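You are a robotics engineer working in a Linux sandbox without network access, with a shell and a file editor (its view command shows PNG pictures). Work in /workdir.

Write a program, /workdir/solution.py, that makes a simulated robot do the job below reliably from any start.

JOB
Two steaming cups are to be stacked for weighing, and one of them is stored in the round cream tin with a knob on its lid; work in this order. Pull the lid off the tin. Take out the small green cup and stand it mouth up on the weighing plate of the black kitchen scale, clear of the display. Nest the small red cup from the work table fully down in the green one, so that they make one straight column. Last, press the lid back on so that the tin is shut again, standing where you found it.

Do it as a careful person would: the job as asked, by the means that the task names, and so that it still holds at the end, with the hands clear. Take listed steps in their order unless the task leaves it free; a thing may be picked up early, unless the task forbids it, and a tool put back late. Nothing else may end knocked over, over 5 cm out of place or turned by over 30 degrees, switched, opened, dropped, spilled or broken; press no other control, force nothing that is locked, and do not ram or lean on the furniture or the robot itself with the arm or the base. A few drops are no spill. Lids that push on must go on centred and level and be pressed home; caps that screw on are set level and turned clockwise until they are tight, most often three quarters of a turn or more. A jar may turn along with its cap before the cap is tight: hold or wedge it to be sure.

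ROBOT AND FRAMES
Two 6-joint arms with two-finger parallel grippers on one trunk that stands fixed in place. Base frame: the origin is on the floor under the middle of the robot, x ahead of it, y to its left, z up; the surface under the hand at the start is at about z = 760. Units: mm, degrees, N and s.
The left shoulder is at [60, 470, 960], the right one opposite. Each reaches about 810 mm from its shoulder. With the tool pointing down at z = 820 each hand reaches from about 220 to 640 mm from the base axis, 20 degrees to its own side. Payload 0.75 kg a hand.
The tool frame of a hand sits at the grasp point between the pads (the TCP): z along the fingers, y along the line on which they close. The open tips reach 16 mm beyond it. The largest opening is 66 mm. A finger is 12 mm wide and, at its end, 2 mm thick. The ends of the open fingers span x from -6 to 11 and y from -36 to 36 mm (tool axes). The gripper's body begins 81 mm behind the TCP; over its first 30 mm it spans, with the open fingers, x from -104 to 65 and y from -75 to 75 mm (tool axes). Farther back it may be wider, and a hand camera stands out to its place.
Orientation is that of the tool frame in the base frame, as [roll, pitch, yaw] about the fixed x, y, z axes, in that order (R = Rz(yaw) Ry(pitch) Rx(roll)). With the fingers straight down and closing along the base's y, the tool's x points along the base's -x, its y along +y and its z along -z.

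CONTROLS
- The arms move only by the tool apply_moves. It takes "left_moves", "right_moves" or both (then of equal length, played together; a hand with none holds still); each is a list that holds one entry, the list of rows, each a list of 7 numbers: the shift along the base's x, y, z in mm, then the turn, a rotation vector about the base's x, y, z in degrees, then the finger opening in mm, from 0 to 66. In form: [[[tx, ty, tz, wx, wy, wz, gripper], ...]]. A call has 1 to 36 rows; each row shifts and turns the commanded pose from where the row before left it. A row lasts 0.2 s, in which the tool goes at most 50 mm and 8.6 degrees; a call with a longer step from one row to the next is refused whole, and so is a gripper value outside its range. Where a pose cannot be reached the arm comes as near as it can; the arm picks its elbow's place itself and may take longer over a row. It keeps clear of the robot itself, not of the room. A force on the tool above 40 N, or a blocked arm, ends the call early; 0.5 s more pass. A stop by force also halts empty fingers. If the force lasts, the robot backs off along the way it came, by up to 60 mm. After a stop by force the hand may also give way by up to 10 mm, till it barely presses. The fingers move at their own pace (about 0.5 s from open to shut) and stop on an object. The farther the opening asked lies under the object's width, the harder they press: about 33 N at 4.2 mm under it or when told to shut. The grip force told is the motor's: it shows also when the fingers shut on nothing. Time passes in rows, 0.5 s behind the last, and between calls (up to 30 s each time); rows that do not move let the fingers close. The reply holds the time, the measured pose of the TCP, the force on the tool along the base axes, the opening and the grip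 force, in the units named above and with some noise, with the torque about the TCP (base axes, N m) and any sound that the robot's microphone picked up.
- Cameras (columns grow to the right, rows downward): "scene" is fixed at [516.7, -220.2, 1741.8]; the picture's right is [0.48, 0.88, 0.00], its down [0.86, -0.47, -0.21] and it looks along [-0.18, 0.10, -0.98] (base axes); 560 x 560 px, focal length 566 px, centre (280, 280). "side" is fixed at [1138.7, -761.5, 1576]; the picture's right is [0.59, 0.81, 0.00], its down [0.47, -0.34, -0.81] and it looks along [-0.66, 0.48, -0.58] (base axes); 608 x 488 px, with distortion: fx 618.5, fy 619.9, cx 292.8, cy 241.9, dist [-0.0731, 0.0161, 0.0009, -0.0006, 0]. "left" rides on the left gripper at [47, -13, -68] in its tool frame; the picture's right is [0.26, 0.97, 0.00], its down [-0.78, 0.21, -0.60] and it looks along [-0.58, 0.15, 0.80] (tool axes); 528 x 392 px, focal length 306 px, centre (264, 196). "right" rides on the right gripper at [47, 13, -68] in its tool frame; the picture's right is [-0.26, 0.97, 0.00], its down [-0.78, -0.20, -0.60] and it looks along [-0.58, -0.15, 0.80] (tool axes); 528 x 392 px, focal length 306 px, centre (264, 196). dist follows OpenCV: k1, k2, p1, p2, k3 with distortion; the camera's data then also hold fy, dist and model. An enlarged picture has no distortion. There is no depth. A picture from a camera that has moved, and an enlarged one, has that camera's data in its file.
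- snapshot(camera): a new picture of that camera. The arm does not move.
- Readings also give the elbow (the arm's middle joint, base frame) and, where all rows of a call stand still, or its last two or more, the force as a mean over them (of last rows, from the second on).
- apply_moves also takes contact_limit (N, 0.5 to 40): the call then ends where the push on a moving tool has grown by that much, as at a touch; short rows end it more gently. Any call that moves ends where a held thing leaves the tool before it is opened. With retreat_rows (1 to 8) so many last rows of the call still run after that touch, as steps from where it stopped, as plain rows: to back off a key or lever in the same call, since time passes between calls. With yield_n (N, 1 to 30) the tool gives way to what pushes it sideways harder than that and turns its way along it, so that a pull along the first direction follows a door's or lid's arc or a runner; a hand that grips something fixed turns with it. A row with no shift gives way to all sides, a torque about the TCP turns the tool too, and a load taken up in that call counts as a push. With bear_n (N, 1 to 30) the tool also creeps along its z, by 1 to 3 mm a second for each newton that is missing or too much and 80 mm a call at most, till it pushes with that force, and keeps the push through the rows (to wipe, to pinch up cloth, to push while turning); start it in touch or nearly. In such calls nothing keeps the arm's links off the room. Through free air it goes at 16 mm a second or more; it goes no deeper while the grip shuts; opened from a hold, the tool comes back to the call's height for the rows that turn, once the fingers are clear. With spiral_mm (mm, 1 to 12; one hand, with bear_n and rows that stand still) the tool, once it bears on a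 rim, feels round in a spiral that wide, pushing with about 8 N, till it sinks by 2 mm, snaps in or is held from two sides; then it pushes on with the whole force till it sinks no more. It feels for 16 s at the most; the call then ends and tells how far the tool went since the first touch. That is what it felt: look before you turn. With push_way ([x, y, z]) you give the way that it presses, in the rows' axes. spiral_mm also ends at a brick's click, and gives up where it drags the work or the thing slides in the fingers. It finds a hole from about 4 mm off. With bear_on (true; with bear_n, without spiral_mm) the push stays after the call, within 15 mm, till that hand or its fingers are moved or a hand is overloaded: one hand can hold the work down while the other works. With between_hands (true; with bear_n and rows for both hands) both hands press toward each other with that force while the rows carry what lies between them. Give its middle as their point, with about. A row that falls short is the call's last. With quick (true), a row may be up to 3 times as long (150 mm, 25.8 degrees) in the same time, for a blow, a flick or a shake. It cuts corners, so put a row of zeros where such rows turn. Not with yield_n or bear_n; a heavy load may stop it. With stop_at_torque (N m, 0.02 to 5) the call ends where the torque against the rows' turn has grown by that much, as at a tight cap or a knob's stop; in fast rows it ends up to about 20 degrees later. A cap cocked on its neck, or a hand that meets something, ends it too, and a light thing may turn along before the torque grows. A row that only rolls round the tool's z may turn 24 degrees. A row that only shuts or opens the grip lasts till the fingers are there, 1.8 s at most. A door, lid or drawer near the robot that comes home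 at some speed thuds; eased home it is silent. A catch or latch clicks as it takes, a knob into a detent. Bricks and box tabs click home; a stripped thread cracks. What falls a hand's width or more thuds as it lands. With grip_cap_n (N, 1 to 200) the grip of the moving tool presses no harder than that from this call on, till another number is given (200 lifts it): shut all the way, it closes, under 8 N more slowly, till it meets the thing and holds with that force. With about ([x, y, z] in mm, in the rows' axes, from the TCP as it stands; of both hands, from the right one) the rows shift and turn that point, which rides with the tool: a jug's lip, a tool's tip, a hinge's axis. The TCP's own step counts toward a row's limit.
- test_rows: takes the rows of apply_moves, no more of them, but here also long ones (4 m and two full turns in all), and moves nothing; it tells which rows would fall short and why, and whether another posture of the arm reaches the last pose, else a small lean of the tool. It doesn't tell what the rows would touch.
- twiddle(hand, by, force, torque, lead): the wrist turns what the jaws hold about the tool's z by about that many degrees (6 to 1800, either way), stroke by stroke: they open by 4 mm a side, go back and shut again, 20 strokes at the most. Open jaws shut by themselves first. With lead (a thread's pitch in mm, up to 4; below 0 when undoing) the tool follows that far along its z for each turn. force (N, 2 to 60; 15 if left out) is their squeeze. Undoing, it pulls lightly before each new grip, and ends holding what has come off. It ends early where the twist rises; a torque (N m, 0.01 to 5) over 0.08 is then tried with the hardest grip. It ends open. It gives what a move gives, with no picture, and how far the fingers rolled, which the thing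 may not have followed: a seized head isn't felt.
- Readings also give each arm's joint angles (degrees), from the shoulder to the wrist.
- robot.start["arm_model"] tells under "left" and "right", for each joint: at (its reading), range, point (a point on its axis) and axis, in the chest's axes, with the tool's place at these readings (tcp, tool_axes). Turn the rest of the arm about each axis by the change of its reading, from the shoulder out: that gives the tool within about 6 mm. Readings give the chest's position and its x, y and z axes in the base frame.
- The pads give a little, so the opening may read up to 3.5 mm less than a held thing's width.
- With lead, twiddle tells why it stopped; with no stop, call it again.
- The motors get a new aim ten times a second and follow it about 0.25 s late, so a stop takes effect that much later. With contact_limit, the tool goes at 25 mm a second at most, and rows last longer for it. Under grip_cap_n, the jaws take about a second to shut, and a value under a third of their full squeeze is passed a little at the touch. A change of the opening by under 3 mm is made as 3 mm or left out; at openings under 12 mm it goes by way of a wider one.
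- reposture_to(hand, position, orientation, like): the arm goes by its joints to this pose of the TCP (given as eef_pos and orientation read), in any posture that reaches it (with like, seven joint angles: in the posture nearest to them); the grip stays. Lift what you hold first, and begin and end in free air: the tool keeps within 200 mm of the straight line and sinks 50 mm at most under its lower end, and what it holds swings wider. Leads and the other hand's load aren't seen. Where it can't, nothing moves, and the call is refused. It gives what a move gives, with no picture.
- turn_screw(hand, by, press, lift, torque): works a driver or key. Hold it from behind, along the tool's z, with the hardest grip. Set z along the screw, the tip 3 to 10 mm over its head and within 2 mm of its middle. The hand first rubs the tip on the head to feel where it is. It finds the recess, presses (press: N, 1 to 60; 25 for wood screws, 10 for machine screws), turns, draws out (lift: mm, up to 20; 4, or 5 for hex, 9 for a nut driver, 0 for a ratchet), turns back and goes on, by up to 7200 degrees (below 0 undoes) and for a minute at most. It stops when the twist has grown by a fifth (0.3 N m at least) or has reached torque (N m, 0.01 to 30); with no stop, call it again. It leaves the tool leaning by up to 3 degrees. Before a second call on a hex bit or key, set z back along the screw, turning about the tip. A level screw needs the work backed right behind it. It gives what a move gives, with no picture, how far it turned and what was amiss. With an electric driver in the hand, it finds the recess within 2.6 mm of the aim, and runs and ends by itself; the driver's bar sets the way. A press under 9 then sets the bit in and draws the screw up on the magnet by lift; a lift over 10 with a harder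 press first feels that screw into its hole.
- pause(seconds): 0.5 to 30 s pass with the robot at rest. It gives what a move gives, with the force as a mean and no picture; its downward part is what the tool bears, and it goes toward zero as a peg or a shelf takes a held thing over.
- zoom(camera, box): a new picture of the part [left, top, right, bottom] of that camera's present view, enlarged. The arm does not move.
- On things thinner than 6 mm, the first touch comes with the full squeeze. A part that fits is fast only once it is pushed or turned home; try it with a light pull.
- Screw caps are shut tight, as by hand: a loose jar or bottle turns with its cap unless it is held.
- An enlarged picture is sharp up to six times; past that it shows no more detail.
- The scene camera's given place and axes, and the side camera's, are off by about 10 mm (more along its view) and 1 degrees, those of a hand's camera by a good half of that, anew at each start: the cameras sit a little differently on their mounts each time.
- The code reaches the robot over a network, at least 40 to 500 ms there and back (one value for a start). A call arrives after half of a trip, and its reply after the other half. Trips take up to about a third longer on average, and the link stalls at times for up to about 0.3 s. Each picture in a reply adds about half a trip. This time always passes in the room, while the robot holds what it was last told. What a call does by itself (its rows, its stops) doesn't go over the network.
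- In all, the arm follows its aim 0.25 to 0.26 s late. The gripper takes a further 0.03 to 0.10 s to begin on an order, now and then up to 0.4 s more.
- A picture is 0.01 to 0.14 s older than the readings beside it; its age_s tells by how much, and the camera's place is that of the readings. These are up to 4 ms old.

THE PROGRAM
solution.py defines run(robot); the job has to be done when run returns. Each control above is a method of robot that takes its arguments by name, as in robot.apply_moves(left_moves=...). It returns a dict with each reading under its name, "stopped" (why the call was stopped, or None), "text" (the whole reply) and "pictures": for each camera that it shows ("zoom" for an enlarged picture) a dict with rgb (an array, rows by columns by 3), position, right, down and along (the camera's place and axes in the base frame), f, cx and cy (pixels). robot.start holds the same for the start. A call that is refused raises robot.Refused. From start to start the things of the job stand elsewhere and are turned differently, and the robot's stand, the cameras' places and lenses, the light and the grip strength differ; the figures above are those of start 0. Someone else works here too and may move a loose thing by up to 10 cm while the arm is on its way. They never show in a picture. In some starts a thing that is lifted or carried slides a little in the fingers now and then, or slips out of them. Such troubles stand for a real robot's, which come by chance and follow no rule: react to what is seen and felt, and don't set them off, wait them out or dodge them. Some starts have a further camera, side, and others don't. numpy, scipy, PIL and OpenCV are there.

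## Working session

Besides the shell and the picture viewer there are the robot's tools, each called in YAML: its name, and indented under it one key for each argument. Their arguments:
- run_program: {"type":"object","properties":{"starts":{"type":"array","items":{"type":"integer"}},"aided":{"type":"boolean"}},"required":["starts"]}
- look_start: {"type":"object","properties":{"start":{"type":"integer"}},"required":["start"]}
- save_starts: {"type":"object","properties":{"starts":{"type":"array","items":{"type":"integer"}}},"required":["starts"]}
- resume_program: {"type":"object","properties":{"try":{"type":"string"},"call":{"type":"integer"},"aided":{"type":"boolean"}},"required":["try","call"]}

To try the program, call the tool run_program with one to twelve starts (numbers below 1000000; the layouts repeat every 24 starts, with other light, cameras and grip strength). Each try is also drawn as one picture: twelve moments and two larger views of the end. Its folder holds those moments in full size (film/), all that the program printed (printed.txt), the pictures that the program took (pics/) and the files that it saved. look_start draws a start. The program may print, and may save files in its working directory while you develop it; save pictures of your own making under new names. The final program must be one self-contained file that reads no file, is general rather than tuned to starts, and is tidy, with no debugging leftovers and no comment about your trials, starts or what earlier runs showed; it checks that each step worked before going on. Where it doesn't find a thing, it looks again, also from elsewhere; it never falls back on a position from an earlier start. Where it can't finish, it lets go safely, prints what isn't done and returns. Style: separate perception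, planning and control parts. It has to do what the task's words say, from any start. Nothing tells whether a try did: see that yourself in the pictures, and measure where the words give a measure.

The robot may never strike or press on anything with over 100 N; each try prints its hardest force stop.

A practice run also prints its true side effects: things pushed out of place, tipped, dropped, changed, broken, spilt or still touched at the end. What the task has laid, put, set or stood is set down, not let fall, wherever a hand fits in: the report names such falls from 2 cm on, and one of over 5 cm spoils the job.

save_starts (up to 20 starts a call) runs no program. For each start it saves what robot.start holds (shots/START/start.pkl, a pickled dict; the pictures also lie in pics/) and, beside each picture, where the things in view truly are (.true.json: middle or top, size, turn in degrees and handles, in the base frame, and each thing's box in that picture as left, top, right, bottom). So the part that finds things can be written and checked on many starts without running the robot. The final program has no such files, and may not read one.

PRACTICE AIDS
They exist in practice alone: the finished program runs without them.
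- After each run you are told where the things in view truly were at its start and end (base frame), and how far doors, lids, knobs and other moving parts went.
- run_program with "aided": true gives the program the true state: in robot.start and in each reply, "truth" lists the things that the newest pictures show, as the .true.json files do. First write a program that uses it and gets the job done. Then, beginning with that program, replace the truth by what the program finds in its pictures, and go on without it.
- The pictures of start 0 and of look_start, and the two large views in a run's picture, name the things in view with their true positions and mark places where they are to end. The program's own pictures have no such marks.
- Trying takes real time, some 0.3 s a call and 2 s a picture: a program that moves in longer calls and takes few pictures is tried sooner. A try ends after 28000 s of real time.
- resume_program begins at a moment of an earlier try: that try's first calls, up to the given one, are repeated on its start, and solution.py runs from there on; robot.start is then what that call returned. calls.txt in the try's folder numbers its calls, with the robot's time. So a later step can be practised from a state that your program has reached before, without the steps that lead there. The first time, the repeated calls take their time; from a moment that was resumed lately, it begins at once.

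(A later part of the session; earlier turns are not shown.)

```bash
cd /workdir && ls -la . src dev runs | head -120 && wc -l src/*.py dev/*.py
```

```text
.:
total 64
drwxr-xr-x  9 agent agent  4096 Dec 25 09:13 .
drwxr-xr-x 22 root  root   4096 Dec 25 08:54 ..
drwxr-xr-x  2 agent agent  4096 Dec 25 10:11 dev
drwxr-xr-x  2 agent agent  4096 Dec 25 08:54 pics
drwxr-xr-x 21 agent agent  4096 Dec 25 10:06 runs
drwxr-xr-x 26 agent agent  4096 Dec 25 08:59 shots
-rw-r--r--  1 agent agent 27625 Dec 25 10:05 solution.py
drwxr-xr-x  2 agent agent  4096 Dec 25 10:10 src
drwxr-xr-x  3 agent agent  4096 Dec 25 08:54 start0
drwxr-xr-x  2 agent agent  4096 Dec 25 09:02 view

dev:
total 124
drwxr-xr-x 2 agent agent 4096 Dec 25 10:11 .
drwxr-xr-x 9 agent agent 4096 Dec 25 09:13 ..
-rw-r--r-- 1 agent agent  991 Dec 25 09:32 common.py
-rw-r--r-- 1 agent agent  568 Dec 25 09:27 data.py
-rw-r--r-- 1 agent agent  727 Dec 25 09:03 e1.py
-rw-r--r-- 1 agent agent 1962 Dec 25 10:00 e10.py
-rw-r--r-- 1 agent agent  921 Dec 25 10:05 e11.py
-rw-r--r-- 1 agent agent 1488 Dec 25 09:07 e2.py
-rw-r--r-- 1 agent agent  752 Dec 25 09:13 e3.py
-rw-r--r-- 1 agent agent  576 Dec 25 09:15 e4.py
-rw-r--r-- 1 agent agent 2930 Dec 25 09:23 e5.py
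-rw-r--r-- 1 agent agent 2219 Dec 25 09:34 e6.py
-rw-r--r-- 1 agent agent  834 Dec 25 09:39 e7.py
-rw-r--r-- 1 agent agent 1842 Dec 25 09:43 e8.py
-rw-r--r-- 1 agent agent 1257 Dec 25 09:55 e9.py
-rw-r--r-- 1 agent agent 3107 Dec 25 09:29 fing.py
-rw-r--r-- 1 agent agent 1039 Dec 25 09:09 kin.py
-rw-r--r-- 1 agent agent 3042 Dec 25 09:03 lib0.py
-rw-r--r-- 1 agent agent 1182 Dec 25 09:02 mont.py
-rw-r--r-- 1 agent agent  170 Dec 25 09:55 p.sh
-rw-r--r-- 1 agent agent 1128 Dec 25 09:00 sheet.py
-rw-r--r-- 1 agent agent  583 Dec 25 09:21 sm.py
-rw-r--r-- 1 agent agent 1084 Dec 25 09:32 t1.py
-rw-r--r-- 1 agent agent  766 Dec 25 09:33 t2.py
-rw-r--r-- 1 agent agent  926 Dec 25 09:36 t3.py
-rw-r--r-- 1 agent agent 1026 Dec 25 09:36 t4.py
-rw-r--r-- 1 agent agent  587 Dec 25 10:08 t5.py
-rw-r--r-- 1 agent agent  805 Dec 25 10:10 t6.py
-rw-r--r-- 1 agent agent 1035 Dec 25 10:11 t7.py
-rw-r--r-- 1 agent agent 1861 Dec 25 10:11 t8.py
-rw-r--r-- 1 agent agent 3987 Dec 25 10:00 x0.py

runs:
total 84
drwxr-xr-x 21 agent agent 4096 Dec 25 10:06 .
drwxr-xr-x  9 agent agent 4096 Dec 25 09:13 ..
drwxr-xr-x  4 agent agent 4096 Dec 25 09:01 003_start4
drwxr-xr-x  4 agent agent 4096 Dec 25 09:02 004_start4
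drwxr-xr-x  4 agent agent 4096 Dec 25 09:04 005_start0
drwxr-xr-x  4 agent agent 4096 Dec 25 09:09 006_start0
drwxr-xr-x  4 agent agent 4096 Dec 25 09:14 007_start5
drwxr-xr-x  4 agent agent 4096 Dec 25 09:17 008_start5
drwxr-xr-x  4 agent agent 4096 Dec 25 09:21 009_start5
drwxr-xr-x  4 agent agent 4096 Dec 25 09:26 010_start0
drwxr-xr-x  4 agent agent 4096 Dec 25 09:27 010_start13
drwxr-xr-x  4 agent agent 4096 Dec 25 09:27 010_start19
drwxr-xr-x  4 agent agent 4096 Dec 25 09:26 010_start22
drwxr-xr-x  4 agent agent 4096 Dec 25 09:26 010_start3
drwxr-xr-x  4 agent agent 4096 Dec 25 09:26 010_start9
drwxr-xr-x  4 agent agent 4096 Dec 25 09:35 011_start0
drwxr-xr-x  4 agent agent 4096 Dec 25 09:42 012_start3
drwxr-xr-x  4 agent agent 4096 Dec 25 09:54 013_start4
drwxr-xr-x  4 agent agent 4096 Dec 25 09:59 014_start4
drwxr-xr-x  4 agent agent 4096 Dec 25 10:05 015_start4
drwxr-xr-x  4 agent agent 4096 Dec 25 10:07 016_start4

src:
total 48
drwxr-xr-x 2 agent agent 4096 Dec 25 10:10 .
drwxr-xr-x 9 agent agent 4096 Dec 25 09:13 ..
-rw-r--r-- 1 agent agent  980 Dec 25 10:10 a_head.py
-rw-r--r-- 1 agent agent 3386 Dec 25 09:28 b_view.py
-rw-r--r-- 1 agent agent 3842 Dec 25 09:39 c1_mount.py
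-rw-r--r-- 1 agent agent 5203 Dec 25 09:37 c2_fit.py
-rw-r--r-- 1 agent agent 5518 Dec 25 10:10 c3_find.py
-rw-r--r-- 1 agent agent 8012 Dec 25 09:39 d_arm.py
-rw-r--r-- 1 agent agent 1390 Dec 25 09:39 e_hand.py
   37 src/a_head.py
   67 src/b_view.py
   75 src/c1_mount.py
  117 src/c2_fit.py
  114 src/c3_find.py
  170 src/d_arm.py
   32 src/e_hand.py
   19 dev/common.py
   13 dev/data.py
   21 dev/e1.py
   24 dev/e10.py
   18 dev/e11.py
   27 dev/e2.py
   16 dev/e3.py
   12 dev/e4.py
   52 dev/e5.py
   33 dev/e6.py
   16 dev/e7.py
   23 dev/e8.py
   21 dev/e9.py
   63 dev/fing.py
   21 dev/kin.py
   49 dev/lib0.py
   23 dev/mont.py
   20 dev/sheet.py
    9 dev/sm.py
   16 dev/t1.py
   15 dev/t2.py
   14 dev/t3.py
   17 dev/t4.py
   10 dev/t5.py
   11 dev/t6.py
   14 dev/t7.py
   29 dev/t8.py
   70 dev/x0.py
 1288 total
```

```bash
cd /workdir && cat src/a_head.py src/b_view.py src/c1_mount.py
```

```text
import numpy as np
import cv2
from scipy import ndimage
from scipy.optimize import least_squares
from scipy.spatial.transform import Rotation

UP = np.array([0.0, 0.0, 1.0])
TOOL_DOWN = np.diag([-1.0, 1.0, -1.0])
OPEN = 66.0
WRIST = 200.0
FULL_REACH = 600.0

TABLE = 760.0
SCALE_HALF = np.array([110.0, 85.0, 0.0])
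SCALE_HEIGHT = 18.0
PLATE_SHIFT = 18.0


def turn(vector):
    """Rotation matrix of a rotation vector in degrees."""
    return cv2.Rodrigues(np.radians(np.asarray(vector, float)))[0]


def turn_vector(matrix):
    return Rotation.from_matrix(matrix).as_rotvec(degrees=True)


def unit(vector):
    vector = np.asarray(vector, float)
    return vector / np.linalg.norm(vector, axis=-1, keepdims=True)


def tilt_to(axis, start=UP):
    """The least rotation that takes the unit vector start to axis."""
    cross = np.cross(start, axis)
    sine = np.linalg.norm(cross)
    return turn(cross * np.degrees(np.arctan2(sine, np.dot(start, axis))) / max(sine, 1e-12))

class View:
    """A picture with the pinhole model and pose of its camera."""

    def __init__(self, picture, position=None, axes=None):
        self.f, self.centre = picture["f"], np.array([picture["cx"], picture["cy"]]) - 0.5
        self.rgb = np.ascontiguousarray(picture["rgb"])
        if picture.get("dist") is not None:
            (cx, cy), f = self.centre, self.f
            lens = np.array([[f, 0, cx], [0, picture.get("fy", f), cy], [0, 0, 1]])
            self.rgb = cv2.undistort(self.rgb, lens, np.array(picture["dist"]), None,
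                                     np.array([[f, 0, cx], [0, f, cy], [0, 0, 1]]))
        self.position = np.array(picture["position"] if position is None else position, float)
        self.axes = np.array([picture[k] for k in ("right", "down", "along")]).T if axes is None else axes
        self.size = np.array(self.rgb.shape[1::-1])
        self.hidden = np.zeros(self.rgb.shape[:2], bool)

    def project(self, points):
        local = (np.asarray(points, float) - self.position) @ self.axes
        return self.centre + self.f * local[..., :2] / np.maximum(local[..., 2:], 1.0)

    def ray(self, pixels):
        flat = (np.asarray(pixels, float) - self.centre) / self.f
        return np.concatenate([flat, np.ones_like(flat[..., :1])], -1) @ self.axes.T

    def on_level(self, pixels, height):
        ray = self.ray(pixels)
        return self.position + ray * (height - self.position[2]) / np.minimum(ray[..., 2:], -1e-3)

    def pixels_per_mm(self, point):
        return self.f / max((np.asarray(point) - self.position) @ self.axes[:, 2], 1.0)

    def shows(self, pixels, margin=2):
        inside = np.all((pixels >= margin) & (pixels <= self.size - 1 - margin), -1)
        at = np.clip(np.rint(pixels), 0, self.size - 1).astype(int)
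        return inside & ~self.hidden[at[..., 1], at[..., 0]]


def sample(image, pixels):
    """Bilinear values of an image at an array of pixels."""
    grid = np.asarray(pixels, np.float32).reshape(-1, pixels.shape[-2], 2)
    values = cv2.remap(image, grid, None, cv2.INTER_LINEAR, borderMode=cv2.BORDER_REPLICATE)
    return values.reshape(pixels.shape[:-1] + image.shape[2:])


def smooth(image, sigma):
    return cv2.GaussianBlur(np.asarray(image, np.float32), (0, 0), sigma)


def fall(field, pixels, normals, half=1.0):
    """How much a field falls outward across the points; of colours, how much they change."""
    along = normals[..., ::-1] * [1, -1]
    drop = sum(sample(field, pixels + k * along - half * normals) - sample(field, pixels + k * along + half * normals)
               for k in (-1.5, 0, 1.5)) / 3
    return np.linalg.norm(drop, axis=-1) if field.ndim == 3 else drop


def find_edges(field, pixels, normals, reach):
    """The strongest edge within reach along each normal: its pixels and strengths."""
    offsets = np.arange(-reach - 0.5, reach + 0.6, 0.5)
    drop = fall(field, pixels[:, None] + normals[:, None] * offsets[:, None], normals[:, None])
    best = (drop * (1 - 0.4 * (offsets / reach) ** 2))[:, 1:-1].argmax(1) + 1
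    before, peak, after = (drop[np.arange(len(best)), best + k] for k in (-1, 0, 1))
    bend = np.minimum(before - 2 * peak + after, -1e-9)
    found = offsets[best] + 0.5 * np.clip(0.5 * (before - after) / bend, -1, 1)
    return pixels + normals * found[:, None], np.where(peak >= np.maximum(before, after), peak, 0)


def finger_edges(width):
    """The outline of both fingers as their camera sees it: segments in the tool frame."""
    edges = []
    for side in (-1, 1):
        for start, end in (([13.8, 16.1, -16], [7.8, 2.9, 14]), ([6, 0, 16], [-1, 0, 16]),
                           ([-3.1, 0.2, 14], [-18.7, 4.5, -29])):
            edges.append([(np.array(p) + [0, width / 2, 0]) * [1, side, 1] for p in (start, end)])
    return np.array(edges)


def finger_hulls(width):
    """Convex pieces that cover both fingers, in the tool frame."""
    tip = [[7.4, 0, 16], [7.4, 2, 16], [-2.4, 0, 16], [-2.4, 2, 16]]
    waist = [[16, 21, -27], [21, 4, -27], [-18, 4, -27], [-14, 21, -27]]
    root = [[29, 26, -38], [29, 5, -38], [26, 5, -52], [-26, 6, -52], [-22, 27, -52]]
    return [(np.array(piece) + [0, width / 2, 0]) * [1, side, 1]
            for piece in (tip + waist, waist + root) for side in (-1, 1)]


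class Mount:
    """Where a hand's camera sits in the tool frame, measured on the fingers that it shows."""

    def __init__(self, picture, position, rotation):
        given = View(picture)
        self.given = (rotation.T @ (given.position - position), rotation.T @ given.axes)
        self.position, self.axes = self.given
        self.brightest = 0.0
        self.pictures, self.measured = 0, False

    def add(self, picture, width):
        """Takes a picture of the open fingers; over several, the background turns light."""
        self.pictures += 1
        view = View(picture, *self.given)
        grey = smooth(view.rgb.mean(2), 0.8)
        self.brightest = np.maximum(self.brightest, grey / np.percentile(grey, 85))
        dark = -np.minimum(self.brightest, 1.0).astype(np.float32)
        edges = finger_edges(width)
        steps = np.linspace(0, 1, 12)[:, None]
        points = edges[:, :1] * (1 - steps) + edges[:, 1:] * steps
        sides = np.sign(edges[:, :1, 1:2])

        def outline(change):
            view.position, view.axes = self.given[0] + change[:3], turn(change[3:]) @ self.given[1]
            pixels = view.project(points)
            normals = unit(pixels[:, -1:] - pixels[:, :1])[..., ::-1] * [-1, 1] * sides
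            return pixels.reshape(-1, 2), np.broadcast_to(normals, pixels.shape).reshape(-1, 2)

        shifts = np.mgrid[-15:15.1:1.5, -15:15.1:1.5, -18:18.1:3].reshape(3, -1).T
        normals = outline(np.zeros(6))[1]
        scores = np.clip(fall(dark, view.project(points.reshape(-1, 3) - shifts[:, None]), normals, 4), -0.3, 0.3)
        change = np.r_[shifts[scores.mean(1).argmax()], 0, 0, 0]
        for reach in (9, 5, 2.5):
            found, strength = find_edges(dark, *outline(change), reach)
            used = (strength > 0.06) & view.shows(found)

            def misfit(x):
                pixels, normals = outline(x)
                return np.r_[((found - pixels) * normals).sum(1) * used, x / [20, 20, 20, 1, 1, 1]]
            change = least_squares(misfit, change, loss="soft_l1", f_scale=0.4, max_nfev=15).x
        agree = (used & (np.abs(misfit(change)[:-6]) < 1.0)).reshape(6, -1).mean(1)
        if agree.min() >= 0.5 and agree.mean() >= 0.8:
            self.position, self.axes = self.given[0] + change[:3], turn(change[3:]) @ self.given[1]
            self.measured = True

    def view(self, picture, position, rotation, width):
        """The picture as a view in the base frame, with the fingers masked."""
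        view = View(picture, position + rotation @ self.position, rotation @ self.axes)
        mask = np.zeros(view.hidden.shape, np.uint8)
        for hull in finger_hulls(width):
            pixels = view.project(position + hull @ rotation.T).clip(-4000, 4000)
            cv2.fillConvexPoly(mask, cv2.convexHull(np.rint(pixels).astype(np.int32)), 1)
        view.hidden = cv2.dilate(mask, np.ones((9, 9), np.uint8)) > 0
        return view
```

```bash
cd /workdir && cat src/c2_fit.py src/c3_find.py
```

```text
def channels(view, sigma=0.9):
    """Red, green and blue, scaled so that the light parts of the picture are near 1."""
    rgb = smooth(view.rgb, sigma)
    return np.moveaxis(rgb / np.float32(np.percentile(rgb[::4, ::4].mean(2), 85)), 2, 0)


def redness(view):
    r, g, b = channels(view)
    return r - g


def greenness(view):
    r, g, b = channels(view)
    return g - (r + b) / 2


def woodiness(view):
    r, g, b = channels(view)
    return (r - b) / (r + b + 0.05)


def darkness(view):
    return -channels(view).mean(0)


def colour(view):
    r, g, b = channels(view)
    return np.dstack([(r + g + b) / 3, 2 * (r - g), 1.5 * (g - b)])


class Part:
    """A convex solid of revolution about z: its profile (radius, height), the picture
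    field that falls at its outline, and the least fall that counts as an edge."""

    def __init__(self, profile, field, contrast, count=90):
        angles = np.radians(np.arange(0, 360, 3))
        self.points = np.concatenate([np.c_[r * np.cos(angles), r * np.sin(angles), np.full(len(angles), z)]
                                      for r, z in profile])
        angles = np.linspace(0, 2 * np.pi, count, endpoint=False)
        self.normals = np.c_[np.cos(angles), np.sin(angles)]
        self.field, self.contrast = field, contrast

    def outline(self, view, centre, rotation):
        """The points of the solid, in its own frame, that lie on its outline in the view."""
        return self.points[(view.project(centre + self.points @ rotation.T) @ self.normals.T).argmax(0)]


CUP_PROFILE = [(30.0, 0), (30.2, -0.8), (20.0, -26.5), (18.5, -29.0)]
LID_PROFILE = [(64.8, -39), (65.4, -37), (64.6, -22.8), (61.6, -19.6), (57.7, -17.4), (18, -12.4)]
KNOB_PROFILE = [(8.5, -4.2), (10.2, -2), (10.4, 0.5), (9.4, 3.5), (7, 5)]
SHAPES = {
    "red": [Part(CUP_PROFILE, redness, 0.04)],
    "green": [Part(CUP_PROFILE, greenness, 0.025)],
    "lid": [Part(KNOB_PROFILE, woodiness, 0.03, 48), Part(LID_PROFILE, colour, 0.03, 120)],
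    "tin": [Part([(61.5, 0)], darkness, 0.04, 120)],
}


class Fit:
    """The pose of a round thing, and how much of its outline bears it out."""

    def __init__(self, centre, axis, seen, agree):
        self.centre, self.axis, self.seen, self.agree = centre, axis, seen, agree
        self.tilt = np.degrees(np.arccos(np.clip(axis[2], -1, 1)))


def search_shape(view, parts, fields, guess, spread, height_spread):
    """The centre near the guess where the outline has the most contrast."""
    step = max(2.5 / view.pixels_per_mm(guess), spread / 16)
    across = np.arange(-spread, spread + step / 2, step)
    heights = np.linspace(-height_spread, height_spread, 2 * int(height_spread // 5) + 1)
    centres = guess + np.stack(np.meshgrid(across, across, heights), -1).reshape(-1, 3)
    half = max(1.5, 0.7 * step * view.pixels_per_mm(guess))
    score = 0.0
    for part, field in zip(parts, fields):
        pixels = view.project(centres[:, None] + part.outline(view, guess, np.eye(3))[::2])
        drop = np.clip(fall(field, pixels, part.normals[::2], half) / part.contrast, -2, 5)
        score = score + (drop * view.shows(pixels)).mean(1)
    return centres[score.argmax()]


def fit_shape(view, name, guess, spread=12.0, height_spread=6.0, tilt_spread=4.0, axis=UP):
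    """Fits a round thing to its outline. The spreads tell how well the guess is known."""
    parts = SHAPES[name]
    fields = [np.ascontiguousarray(part.field(view)) for part in parts]
    guess = np.asarray(guess, float)
    upright = tilt_to(axis)
    state = np.r_[search_shape(view, parts, fields, guess, spread, height_spread) if spread else guess, 0, 0]
    scale = view.pixels_per_mm(guess)
    for reach in (max(4, 3 * scale), max(3, 1.6 * scale), 2.5, 2):
        rotation = turn(np.r_[state[3:], 0]) @ upright
        points = [part.outline(view, state[:3], rotation) for part in parts]
        edges, visible, strong = [], [], []
        for part, field, own in zip(parts, fields, points):
            pixels = view.project(state[:3] + own @ rotation.T)
            found, strength = find_edges(field, pixels, part.normals, reach)
            edges.append(found)
            visible.append(view.shows(pixels) & view.shows(found))
            strong.append(strength > part.contrast)
        used = np.concatenate(visible) & np.concatenate(strong)
        points, edges = np.vstack(points), np.vstack(edges)
        normals = np.vstack([part.normals for part in parts])

        def misfit(x):
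            pixels = view.project(x[:3] + points @ (turn(np.r_[x[3:], 0]) @ upright).T)
            return ((edges - pixels) * normals).sum(1)

        def cost(x):
            robust = misfit(x)[used] / (0.12 * reach)
            robust = np.sign(robust) * np.sqrt(np.log1p(robust ** 2))
            return np.r_[0.4 * robust, (x[2] - guess[2]) / max(height_spread, 0.1), x[3:] / tilt_spread]
        state = least_squares(cost, state, max_nfev=20).x
    good = np.split(used & (np.abs(misfit(state)) < 1.2), np.cumsum([len(v) for v in visible])[:-1])
    return Fit(state[:3], turn(np.r_[state[3:], 0]) @ axis, min(v.mean() for v in visible),
               min(g.sum() / max(v.sum(), 1) for g, v in zip(good, visible)))



class Plan:
    """A view resampled onto a level plane, as seen from straight above."""

    def __init__(self, view, height, step, low=(130, -780), high=(800, 620)):
        x, y = np.meshgrid(np.arange(low[0], high[0], step), np.arange(low[1], high[1], step), indexing="ij")
        self.points = np.dstack([x, y, np.full(x.shape, height)]).astype(float)
        self.pixels = view.project(self.points)
        self.shown = view.shows(self.pixels)
        self.step = step

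    def image(self, field):
        return sample(np.ascontiguousarray(field), self.pixels)

    def ring_mean(self, image, inner, outer):
        """The mean of what is shown between two radii around each point, and its share of the ring."""
        half = int(outer / self.step)
        radius = np.hypot(*np.mgrid[-half:half + 1, -half:half + 1]) * self.step
        ring = np.float32((radius >= inner) & (radius <= outer))
        total, share = (cv2.filter2D(np.float32(a), -1, ring / ring.sum(), borderType=cv2.BORDER_CONSTANT)
                        for a in (image * self.shown, self.shown))
        return total / np.maximum(share, 1e-3), share

    def peaks(self, score, count, apart):
        best = (score == ndimage.maximum_filter(score, int(apart / self.step))) & (score > 0)
        return self.points[best][np.argsort(-score[best])[:count]]


def blobs(view, part, radius, height, count):
    """Places where a disc of the part's colour stands out from its surroundings."""
    plan = Plan(view, height, 2.5)
    image = plan.image(part.field(view))
    inside, share = plan.ring_mean(image, 0, 0.9 * radius)
    around = plan.ring_mean(image, 1.25 * radius, 1.25 * radius + 14)[0]
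    spread = np.sqrt(np.maximum(plan.ring_mean(image ** 2, 1.25 * radius, 1.25 * radius + 14)[0] - around ** 2, 0))
    return plan.peaks((inside - around - spread - part.contrast) * (share > 0.5), count, 2 * radius)


def find_round(view, name, heights):
    """The centre of a round thing that stands anywhere in the view at one of the heights, or None."""
    part = SHAPES[name][0]
    radius = np.linalg.norm(part.points[:, :2], axis=1).max()
    best, centre = 0.45, None
    for height in heights:
        for guess in blobs(view, part, radius, height, 3):
            fit = fit_shape(view, name, guess, 10, 2, 2)
            if fit.seen > 0.4 and fit.agree > best:
                best, centre = fit.agree, fit.centre
    return centre


def scale_outline():
    """Points on the scale's edges and their outward normals; its x runs from the display to the plate."""
    points, normals = [], []
    for normal in np.array([[1, 0, 0], [-1, 0, 0], [0, 1, 0], [0, -1, 0]]):
        along = np.cross(UP, normal)
        for shift in np.arange(-1, 1.01, 0.125) * (abs(along @ SCALE_HALF) - 18):
            points.append(normal * SCALE_HALF + along * shift)
            normals.append(normal)
    return np.array(points), np.array(normals)


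class Scale:
    """The pose of the scale, fitted to its outline from a guess."""

    def __init__(self, view, centre, yaw):
        points, outward = scale_outline()
        dark = np.ascontiguousarray(darkness(view))
        state = np.r_[centre[:2], yaw]

        def outline(x, margin=0.0):
            return view.project([x[0], x[1], centre[2]] + (points + margin * outward) @ turn(UP * x[2]).T)

        for reach in np.maximum(np.array([14, 7, 4]) * view.pixels_per_mm(centre), 2.5):
            pixels = outline(state)
            normals = unit(outline(state, 1.0) - pixels)
            found, strength = find_edges(dark, pixels, normals, reach)
            used = (strength > 0.08) & view.shows(pixels)

            def misfit(x):
                return np.r_[((found - outline(x)) * normals).sum(1) * used, 0.02 * (x - state)]
            state = least_squares(misfit, state, loss="cauchy", f_scale=0.25 * reach, max_nfev=20).x
        self.agree = (used & (np.abs(misfit(state)[:-3]) < 0.7 * reach)).mean()
        self.centre, self.yaw = np.r_[state[:2], centre[2]], state[2]
        self.plate = self.centre + turn(UP * self.yaw) @ [PLATE_SHIFT, 0, 0]

    def distance(self, points):
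        """How far points lie outside the scale's outline; below zero inside."""
        beyond = np.abs((points - self.centre) @ turn(UP * self.yaw))[..., :2] - SCALE_HALF[:2]
        return beyond.max(-1)


def find_scale(view):
    """The black scale with its light display, anywhere in the view, or None."""
    plan = Plan(view, TABLE + SCALE_HEIGHT, 5.0, (50, -860), (900, 700))
    image = np.where(plan.shown, np.clip(-plan.image(darkness(view)), 0, 0.7), 0.5).astype(np.float32)
    grid = np.dstack([*np.mgrid[-32:33, -32:33] * plan.step, np.zeros((65, 65))])
    best = (0.0, None, None)
    for yaw in range(-180, 180, 10):
        local = grid @ turn(UP * yaw)
        beyond = (np.abs(local)[..., :2] - SCALE_HALF[:2]).max(-1)
        display = np.all(np.abs(local - [-86, 0, 0]) < [14, 31, 1], -1)
        pattern = np.float32((beyond > 0) | display)
        weight = np.float32(beyond < 25) * (1 + 2 * display)
        pattern = weight * (pattern - (weight * pattern).sum() / weight.sum())
        score = cv2.filter2D(image, -1, np.float32(2 * pattern / np.abs(pattern).sum()))
        at = np.unravel_index(score.argmax(), score.shape)
        best = max(best, (score[at], plan.points[at], yaw), key=lambda entry: entry[0])
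    if best[0] < 0.15:
        return None
    scale = Scale(view, *best[1:])
    scale.score = best[0]
    return scale if scale.agree > 0.5 else None
```

```bash
cd /workdir && cat src/d_arm.py src/e_hand.py
```

```text
class Trouble(Exception):
    """A step of the job that cannot be done."""


class Kinematics:
    """Forward and inverse kinematics of one arm, from the robot's own model of it."""

    def __init__(self, model, chest):
        self.joints = [i for i, axis in enumerate(model["axis"]) if np.linalg.norm(axis) > 0.5]
        self.zero = np.array(model["at"])[self.joints]
        self.range = np.array(model["range"])[self.joints]
        self.points = np.array(model["point"])[self.joints] + chest
        self.axes = unit(np.array(model["axis"])[self.joints])
        self.tcp = np.array(model["tcp"]) + chest
        self.tool = Rotation.from_matrix(np.array(model["tool_axes"]).T).as_matrix()
        self.shoulder = self.points[1]

    def forward(self, q):
        rotation, shift, axes, points = np.eye(3), np.zeros(3), [], []
        for axis, point, angle in zip(self.axes, self.points, q - self.zero):
            axes.append(rotation @ axis)
            points.append(rotation @ point + shift)
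            step = turn(axis * angle)
            shift = shift + rotation @ (point - step @ point)
            rotation = rotation @ step
        position, axes = rotation @ self.tcp + shift, np.array(axes)
        jacobian = np.vstack([np.cross(axes, position - np.array(points)).T, axes.T])
        return position, rotation @ self.tool, jacobian

    def inverse(self, position, rotation, q):
        q = np.array(q, float)
        for _ in range(25):
            at, facing, jacobian = self.forward(q)
            error = np.r_[position - at, cv2.Rodrigues(rotation @ facing.T)[0].ravel()]
            step = np.degrees(np.linalg.solve(jacobian, error))
            q += step / max(1.0, np.abs(step).max() / 12)
            if np.abs(step).max() < 2e-3:
                break
        return q

    def within_reach(self, position, rotation):
        """The position, drawn toward the shoulder if the stretched arm would fall short of it."""
        wrist = position - WRIST * rotation[:, 2] - self.shoulder
        spare = np.sqrt(max(FULL_REACH ** 2 - wrist[2] ** 2, 0)) - np.linalg.norm(wrist[:2])
        return position + min(spare, 0) * unit(wrist * [1, 1, 0])


class JointLag:
    """Each joint trails its command by an offset plus a friction band in the direction
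    of travel. A Kalman filter keeps track of both."""

    def __init__(self, kin):
        self.kin = kin
        self.state = np.r_[np.zeros(6), np.ones(6)]
        self.cov = np.diag(np.r_[np.full(6, 0.7), 0.5, 0.15, 0.3, 0.5, 0.5, 0.5] ** 2)

    def design(self, q, way):
        position, rotation, _ = self.kin.forward(q)
        reach = np.linalg.norm((position - 0.7 * WRIST * rotation[:, 2] - self.kin.shoulder)[:2])
        band = np.array([0.14, 0.25 + 0.0018 * reach, 0.42, 0.08, 0.15, 0.1])
        return np.hstack([np.eye(6), np.diag(band * way)])

    def expected(self, q, way):
        return self.design(q, way) @ self.state

    def loosen(self, spread):
        self.cov[:6, :6] += np.eye(6) * spread ** 2

    def update(self, q, way, lag):
        moving = way != 0
        to_joints = np.degrees(np.linalg.inv(self.kin.forward(q)[2]))
        noise = to_joints @ np.diag(np.r_[np.full(3, 0.7), np.radians(np.full(3, 0.2))] ** 2) @ to_joints.T
        design, noise = self.design(q, way)[moving], noise[np.ix_(moving, moving)]
        gain = self.cov @ design.T @ np.linalg.inv(design @ self.cov @ design.T + noise)
        self.state += gain @ np.clip(lag[moving] - design @ self.state, -3, 3)
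        self.state = np.r_[np.clip(self.state[:6], -5, 5), np.clip(self.state[6:], 0.3, 2.0)]
        self.cov -= gain @ design @ self.cov


class Arm:
    """Moves one arm along straight lines, making up for the lag of its joints."""

    STILL = np.array([0.03, 0.06, 0.1, 0.15, 0.15, 0.15])

    def __init__(self, robot, side):
        self.robot, self.side = robot, side
        start = robot.start
        self.kin = Kinematics(start["arm_model"][side], np.array(start["chest position"]))
        self.lag = JointLag(self.kin)
        self.read(start)
        self.opening = self.width
        self.aim, self.q_aim = (self.position, self.rotation), self.q.copy()

    def read(self, reply):
        side = self.side
        self.position = np.array(reply[side + "_eef_pos"], float)
        self.rotation = Rotation.from_euler("xyz", reply[side + "_orientation"], degrees=True).as_matrix()
        self.width = reply[side + "_width"]
        self.force = np.array(reply.get(side + "_mean force", reply[side + "_contact_force"]))
        self.q = self.kin.inverse(self.position, self.rotation,
                                  np.array(reply[side + "_joint angles"])[self.kin.joints])
        self.stopped = reply["stopped"]
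        self.reply = reply

    def command(self, aims, rest=2, **options):
        """Sends joint aims as rows, split where a step would be too long."""
        rows = []
        for q in aims:
            position, rotation, _ = self.kin.forward(q)
            shift, spin = position - self.aim[0], turn_vector(rotation @ self.aim[1].T)
            parts = int(max(np.linalg.norm(shift) / 48, np.linalg.norm(spin) / 8.3)) + 1
            rows += [[*map(float, np.r_[shift, spin] / parts), float(self.opening)]] * parts
            self.aim, self.q_aim = (position, rotation), q
        rows += [[0.0] * 6 + [float(self.opening)]] * rest
        for first in range(0, len(rows), 36):
            self.read(self.robot.apply_moves(**{self.side + "_moves": [rows[first:first + 36]]}, **options))
            if self.stopped:
                self.aim, self.q_aim = (self.position, self.rotation), self.q.copy()
                self.lag.loosen(0.7)
                break

    def follow(self, poses, rest=2, learn=True):
        """Takes the tool through the poses, one a row."""
        q, aim, reached, way, aims = self.q, self.q_aim, self.q.copy(), np.zeros(6), []
        for position, rotation in poses:
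            q = self.kin.inverse(self.kin.within_reach(position, rotation), rotation, q)
            going = np.abs(q - reached) > self.STILL
            way = np.where(going, np.sign(q - reached), way)
            reached = np.where(going, q, reached)
            aim = np.where(going, q + self.lag.expected(q, way), aim)
            aims.append(aim)
        self.lag.loosen(0.03 + 0.01 * np.abs(q - self.q).max())
        self.command(aims, rest)
        if learn and way.any() and not self.stopped:
            self.lag.update(self.q, way, self.q_aim - self.q)

    def line(self, position, rotation, step):
        spin = turn_vector(rotation @ self.rotation.T)
        shift = np.asarray(position, float) - self.position
        count = int(max(np.linalg.norm(shift) / step, np.linalg.norm(spin) / 7)) + 1
        return [(self.position + shift * t, turn(spin * t) @ self.rotation)
                for t in np.arange(1, count + 1) / count]

    def move(self, position, rotation, step=30, rest=2, learn=True):
        self.follow(self.line(position, rotation, step), rest, learn)

    def settle(self, position, rotation, tolerance=1.2, step=30, tries=3):
        """Moves to a pose in free air and corrects what is left."""
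        for _ in range(tries):
            self.move(position, rotation, step)
            if np.linalg.norm(self.position - position) < tolerance:
                break

    def relax(self):
        """Takes the strain out of the joints, so that the tool stays put when it is freed."""
        self.command([self.q + self.lag.expected(self.q, np.zeros(6))], rest=1)

    def grip(self, opening, **options):
        self.opening = opening
        self.command([], rest=2, **options)

    def facing(self, point, lean=0.0):
        """Tool orientation at a point: closing across the arm, leaning outward by lean."""
        return self.heading(point) @ turn([0, -lean, 0]) @ TOOL_DOWN

    def heading(self, point):
        away = np.asarray(point)[:2] - self.kin.shoulder[:2]
        return turn(UP * np.degrees(np.arctan2(away[1], away[0])))


class Hand(Arm):
    """An arm with its camera. The camera tells how far the readings are off the true vertical."""

    def __init__(self, robot, side):
        super().__init__(robot, side)
        picture = robot.start["pictures"][side]
        self.mount = Mount(picture, self.position, self.rotation)
        self.mount.add(picture, self.width)
        self.skew = UP

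    def look(self):
        picture = self.robot.snapshot(camera=self.side)["pictures"][self.side]
        if self.width > OPEN - 1 and self.mount.pictures < 4:
            self.mount.add(picture, self.width)
        return self.mount.view(picture, self.position, self.rotation, self.width)

    def up(self, point):
        return self.heading(point) @ self.skew

    def level(self, point, lean=0.0):
        return tilt_to(self.up(point)) @ self.facing(point, lean)

    def measure(self, name, guess, spread, view=None):
        """The pose of a round thing that stands upright near the guess, or None."""
        fit = fit_shape(view or self.look(), name, guess, spread, 10, 4, self.up(guess))
        print('    measure', name, fit.centre - guess, np.degrees(fit.axis[:2]), '%.2f %.2f' % (fit.seen, fit.agree))
        if fit.seen < 0.25 or fit.agree < 0.5 or fit.tilt > 12:
            return None
        self.skew = unit(0.3 * self.skew + 0.7 * self.heading(guess).T @ fit.axis)
        return fit.centre
```

```bash
cd /workdir && cat dev/x0.py dev/e11.py dev/p.sh dev/common.py dev/data.py dev/t8.py dev/t6.py
```

```text
import pickle
np.set_printoptions(precision=1, suppress=True, linewidth=200)
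class Lab:
    def __init__(s, robot):
        s.robot=robot; s.L,s.R=Hand(robot,'left'),Hand(robot,'right'); s.truth=robot.start['truth']; s.shots=[]
        s.tin0=s.thing('sample tin')
    def refresh(s):
        t=s.robot.snapshot(camera='scene')['truth']
        s.truth=t
    def all(s,n): return [t for t in s.truth if t['name']==n]
    def thing(s,n):
        a=s.all(n); return np.array(a[0].get('centre',a[0].get('top'))) if a else None
    def snap(s,a,tag,cam=None):
        r=s.robot.snapshot(camera=cam or a.side); s.truth=r['truth']
        s.shots.append(dict(tag=tag,side=a.side,pic=list(r['pictures'].values())[0],cam=cam or a.side,pos=a.position,rot=a.rotation,width=a.width,truth=r['truth']))
    def tell(s,a,tag,names):
        s.snap(a,tag)
        print(tag,'tcp',a.position,'w %.1f'%a.width,'F',a.force,a.stopped or '',a.reply.get('sound',''),[(t['name'],t['centre'],t.get('tilt')) for t in s.truth if t['name'] in names])
    def aside(s,a):
        p=np.array([300,480*(1 if a.side=='left' else -1),1080.]); a.move(p,a.facing(p))
    def save(s): pickle.dump(s.shots,open('shots.pkl','wb'))
    def home(s,a,name,c,dists,lean=0,off=(0,0,0)):
        spread=30
        for d in dists:
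            r=a.level(c,lean); a.move(c+r@(np.array(off,float)-[0,0,d]),r)
            m=a.measure(name,c,spread); spread=10
            if m is not None: c=m
        return c
    def take_lid(s,k):
        R=s.R; R.grip(66)
        k=s.home(R,'lid',k,(120,50,25)); R.grip(45); r=R.level(k)
        R.settle(k+r@[-2.5,0,-6],r,step=10); k=R.measure('lid',k,6); R.settle(k+r@[-2.5,0,-6],R.level(k),step=10)
        R.grip(0); return k
    def down(s,a,goal,r,up,tag,N,hs=(6,0,-4,-8)):
        a.settle(goal+up*20,r,step=12)
        for h in hs:
            a.move(goal+up*h,r,step=4,learn=False); s.tell(a,'%s h%d short %.1f'%(tag,h,(a.position-goal-up*h)@up),N)
            if (a.position-goal-up*h)@up>3: break
        a.relax()
    def park_lid(s,spot):
        R=s.R; up=R.up(spot); R.move(R.position+up*40,R.rotation,step=6); r=R.level(spot)
        R.move(spot+[0,0,150],r); s.down(R,spot+[0,0,45],r,up,'park',('lid',)); R.grip(66); R.move(spot+[0,0,200],r)
    def inside(s,a,name,c,dists=(130,70),lean=0):
        a.grip(66); c=s.home(a,name,c,dists,lean); a.grip(15); r=a.level(c,lean)
        a.settle(c+r@[-2.5,0,-30],r,step=15); a.settle(c+r@[-2.5,0,-1],r,step=10); a.grip(45); s.tell(a,'inside',('steaming cup',))
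        return c
    def outside(s,a,name,c,lean,depth=5,cap=10):
        a.grip(66); c=s.home(a,name,c,(110,60,35),lean); r=a.level(c,lean); up=a.up(c); out=a.heading(c)[:,0]
        tip=c-up*depth-r@[2.5,0,16]
        a.settle(tip-out*28+up*15,r,step=15); a.settle(tip-out*22,r,step=15); m=a.measure(name,c,4)
        if m is not None: tip+=m-c; c=m
        a.settle(tip-out*18,r,step=5,tolerance=0.8)
        a.settle(tip,r,step=5); s.tell(a,'around',('steaming cup',)); a.grip(50,grip_cap_n=cap); s.tell(a,'outside %.1f'%a.reply[a.side+'_grasp_force'],('steaming cup',))
        return c
    def rim(s,a,name,c,lean=0,depth=6,dists=(110,45),cap=12):
        a.grip(66); c=s.home(a,name,c,dists,lean)
        for k in range(4):
            r=a.level(c,lean); up=a.up(c); tip=c-r@[2.5,0,16]
            a.move(tip+up*8,r,step=12); m=a.measure(name,c,5)
            if m is not None: c=m
            e=a.rotation.T@(c+up*8-a.position)-[2.5,0,16]; print('   hover err',e)
            if abs(e[1])<0.9 and abs(e[0])<2.5: break
        r=a.rotation; tip=c-r@[2.5,0,16]
        a.move(tip-up*depth,r,step=5); m=a.measure(name,c,4)
        if m is not None: c=m
        print('   down err',a.rotation.T@(c-up*depth-a.position)-[2.5,0,16])
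        s.tell(a,'around',('steaming cup','sample tin')); a.grip(45,grip_cap_n=cap); s.tell(a,'outside %.1f'%a.reply[a.side+'_grasp_force'],('steaming cup','sample tin'))
        m=a.measure(name,c,4)
        return c if m is None else m
def run(robot):
    s=Lab(robot); L,R=s.L,s.R
    np.set_printoptions(precision=2)
    p=np.array([480,180,900.]); r=L.facing(p)
    def show(t): print('%-8s'%t,np.round(L.position-p,1),np.round(L.q-q0,2),np.round(L.reply['left_contact_force'],0),'%.1f'%L.reply['clock'])
    for mode in ('pause','zero','relax','griprelax'):
        L.move(p+[0,0,30],r); L.move(p,r,step=6); q0=L.kin.inverse(p,r,L.q); show('moved')
        if 'relax' in mode: L.relax(); show('relaxed')
        for k in range(5):
            if mode=='pause': L.read(robot.pause(seconds=1.0))
            elif mode=='griprelax': L.grip(50 if k%2 else 66,grip_cap_n=10)
            else: L.command([],rest=3)
            show(mode)
    for rest in (0,1,3):
        E=[]
        for k in range(10):
            L.move(p+[0,0,14],r,step=6,rest=rest); L.move(p,r,step=5,rest=rest); E.append(r.T@(L.position-p))
        print(rest,np.mean(E,0),np.std(E,0))
sed -e "s/'steaming cup', //g; s/'lid'/L/; s/'sample tin'/T/; s/(the readings.*measured one//; s/\.0,/,/g; s/\.0\]/]/g" /workdir/runs/$1*/printed.txt | cut -c1-${2:-200}
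import sys,time; sys.path.insert(0,'/workdir/dev')
import glob as _g
exec(''.join(open(f).read() for f in sorted(_g.glob('/workdir/src/[a-c]*.py'))))
from data import *; from mont import mont
np.set_printoptions(precision=1,suppress=True,linewidth=200)
def draw(v,name,f,txt=''):
    im=v.rgb[:,:,::-1].copy(); im[v.hidden]//=2; im[v.hidden]+=np.uint8([60,0,0]); R=tilt_to(f.axis)
    for p in SHAPES[name]:
        for q in v.project(f.centre+p.outline(v,f.centre,R)@R.T): cv2.circle(im,tuple(np.rint(q.clip(-999,2999)).astype(int)),1,(0,255,255),-1)
    cv2.putText(im,f'{txt} {f.seen:.2f} {f.agree:.2f}',(4,380),0,0.6,(0,255,255),2)
    return im
def mounts(k,S):
    M={}
    for side in ('right','left'):
        ss=[s for s in S if s['side']==side and s['cam']==side and s['width']>65][:3]
        M[side]=Mount(ss[0]['pic'],ss[0]['pos'],ss[0]['rot'])
        for s in ss[:2]: M[side].add(s['pic'],s['width'])
        if not M[side].measured: print(k,side,'NOT MEASURED')
    return M
import pickle,glob,numpy as np
def load(pat=('009','010')):
    out={}
    for p in pat:
        for f in sorted(glob.glob(f'/workdir/runs/{p}_*/shots.pkl')):
            out[f.split('/')[-2]]=pickle.load(open(f,'rb'))
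    return out
def true(s,name,green=None):
    r=[t for t in s['truth'] if t['name']==name]
    if name=='steaming cup':
        tin=[t for t in s['truth'] if t['name']=='sample tin'][0]['centre']
        r=[t for t in r if (np.hypot(t['centre'][0]-tin[0],t['centre'][1]-tin[1])<50)==bool(green)]
    return np.array(r[0]['centre']) if r else None
from common import *
import json
def tint(v,name):
    r,g,b=channels(v)
    return {'red':(r-np.maximum(g,b))/(r+0.1),'green':(g-np.maximum(r,b))/(g+0.1),'lid':(r-b)/(r+b+0.05),'tin':-np.log((r+g+b)/3+0.05)}[name]
def cand(v,name,h,rad,truth):
    plan=Plan(v,h,2.5); im=plan.image(tint(v,name))
    ins,share=plan.ring_mean(im,0,0.9*rad); a,b=1.3*rad,(50 if name=='lid' else 1.3*rad+14)
    ar=plan.ring_mean(im,a,b)[0]; sp=np.sqrt(np.maximum(plan.ring_mean(im**2,a,b)[0]-ar**2,0))
    sc={'lid':ins-ar-4*sp,'tin':ins-ar-0.5*sp}.get(name,ins-np.maximum(ar,0))*(share>0.5)
    d=np.linalg.norm(plan.points[...,:2]-truth[:2],axis=-1) if truth is not None else np.full(sc.shape,999)
    ok=plan.points[...,0]<700
    return '%s %5.2f|%5.2f'%(name,sc[d<45].max() if truth is not None else -9,sc[(d>70)&ok].max())
for i in range(24):
    st=pickle.load(open(f'/workdir/shots/{i}/start.pkl','rb')); T={}
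    for f in glob.glob(f'/workdir/shots/{i}/pics/*.true.json'):
        for t in json.load(open(f))['things']: T[t['name']]=np.array(t.get('centre',t.get('top')))
    o=[]
    for cam in ('scene','side'):
        v=View(st['pictures'][cam]); o+=[cam,cand(v,'lid',865,10,T['lid']),cand(v,'red',789,30,T['steaming cup']),cand(v,'green',793,30,None),cand(v,'tin',840,61,None)]
    print(i,*o)
for k,S in load(('010',)).items():
    M=mounts(k,S)
    for s in S:
        if s['tag'] in('scene2','tin980','lidparked','red920'):
            v=View(s['pic']) if s['cam']=='scene' else M[s['side']].view(s['pic'],s['pos'],s['rot'],s['width'])
            tr=lambda *a: true(s,*a) if true(s,'sample tin') is not None else None
            try: print(k,s['tag'],cand(v,'lid',799,10,tr('lid')),cand(v,'red',789,30,tr('steaming cup')),cand(v,'green',793,30,tr('steaming cup',1)),cand(v,'tin',840,61,tr('sample tin')))
            except Exception as e: print(k,s['tag'],e)
from common import *
import json
for i in range(24):
    st=pickle.load(open(f'/workdir/shots/{i}/start.pkl','rb')); T={}
    for f in glob.glob(f'/workdir/shots/{i}/pics/*.true.json'):
        for t in json.load(open(f))['things']: T[t['name']]=np.array(t.get('centre',t.get('top')))
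    for cam in ('scene','side'):
        v=View(st['pictures'][cam]); t=time.time()
        lid=find_round(v,'lid',[865]); red=find_round(v,'red',[789]); sc=find_scale(v); gr=find_round(v,'green',[793]); tin=find_round(v,'tin',[840])
        e=lambda a,b: '%-18s'%(None if a is None else str(np.round((a-b)[:2])))
        print(i,cam,'lid',e(lid,T['lid']),'red',e(red,T['steaming cup']),'scale',e(sc and sc.plate,T['kitchen scale pan']),sc and '%.0f %.2f %.2f'%(sc.yaw,sc.agree,sc.score),gr,tin,'%.1fs'%(time.time()-t))
```

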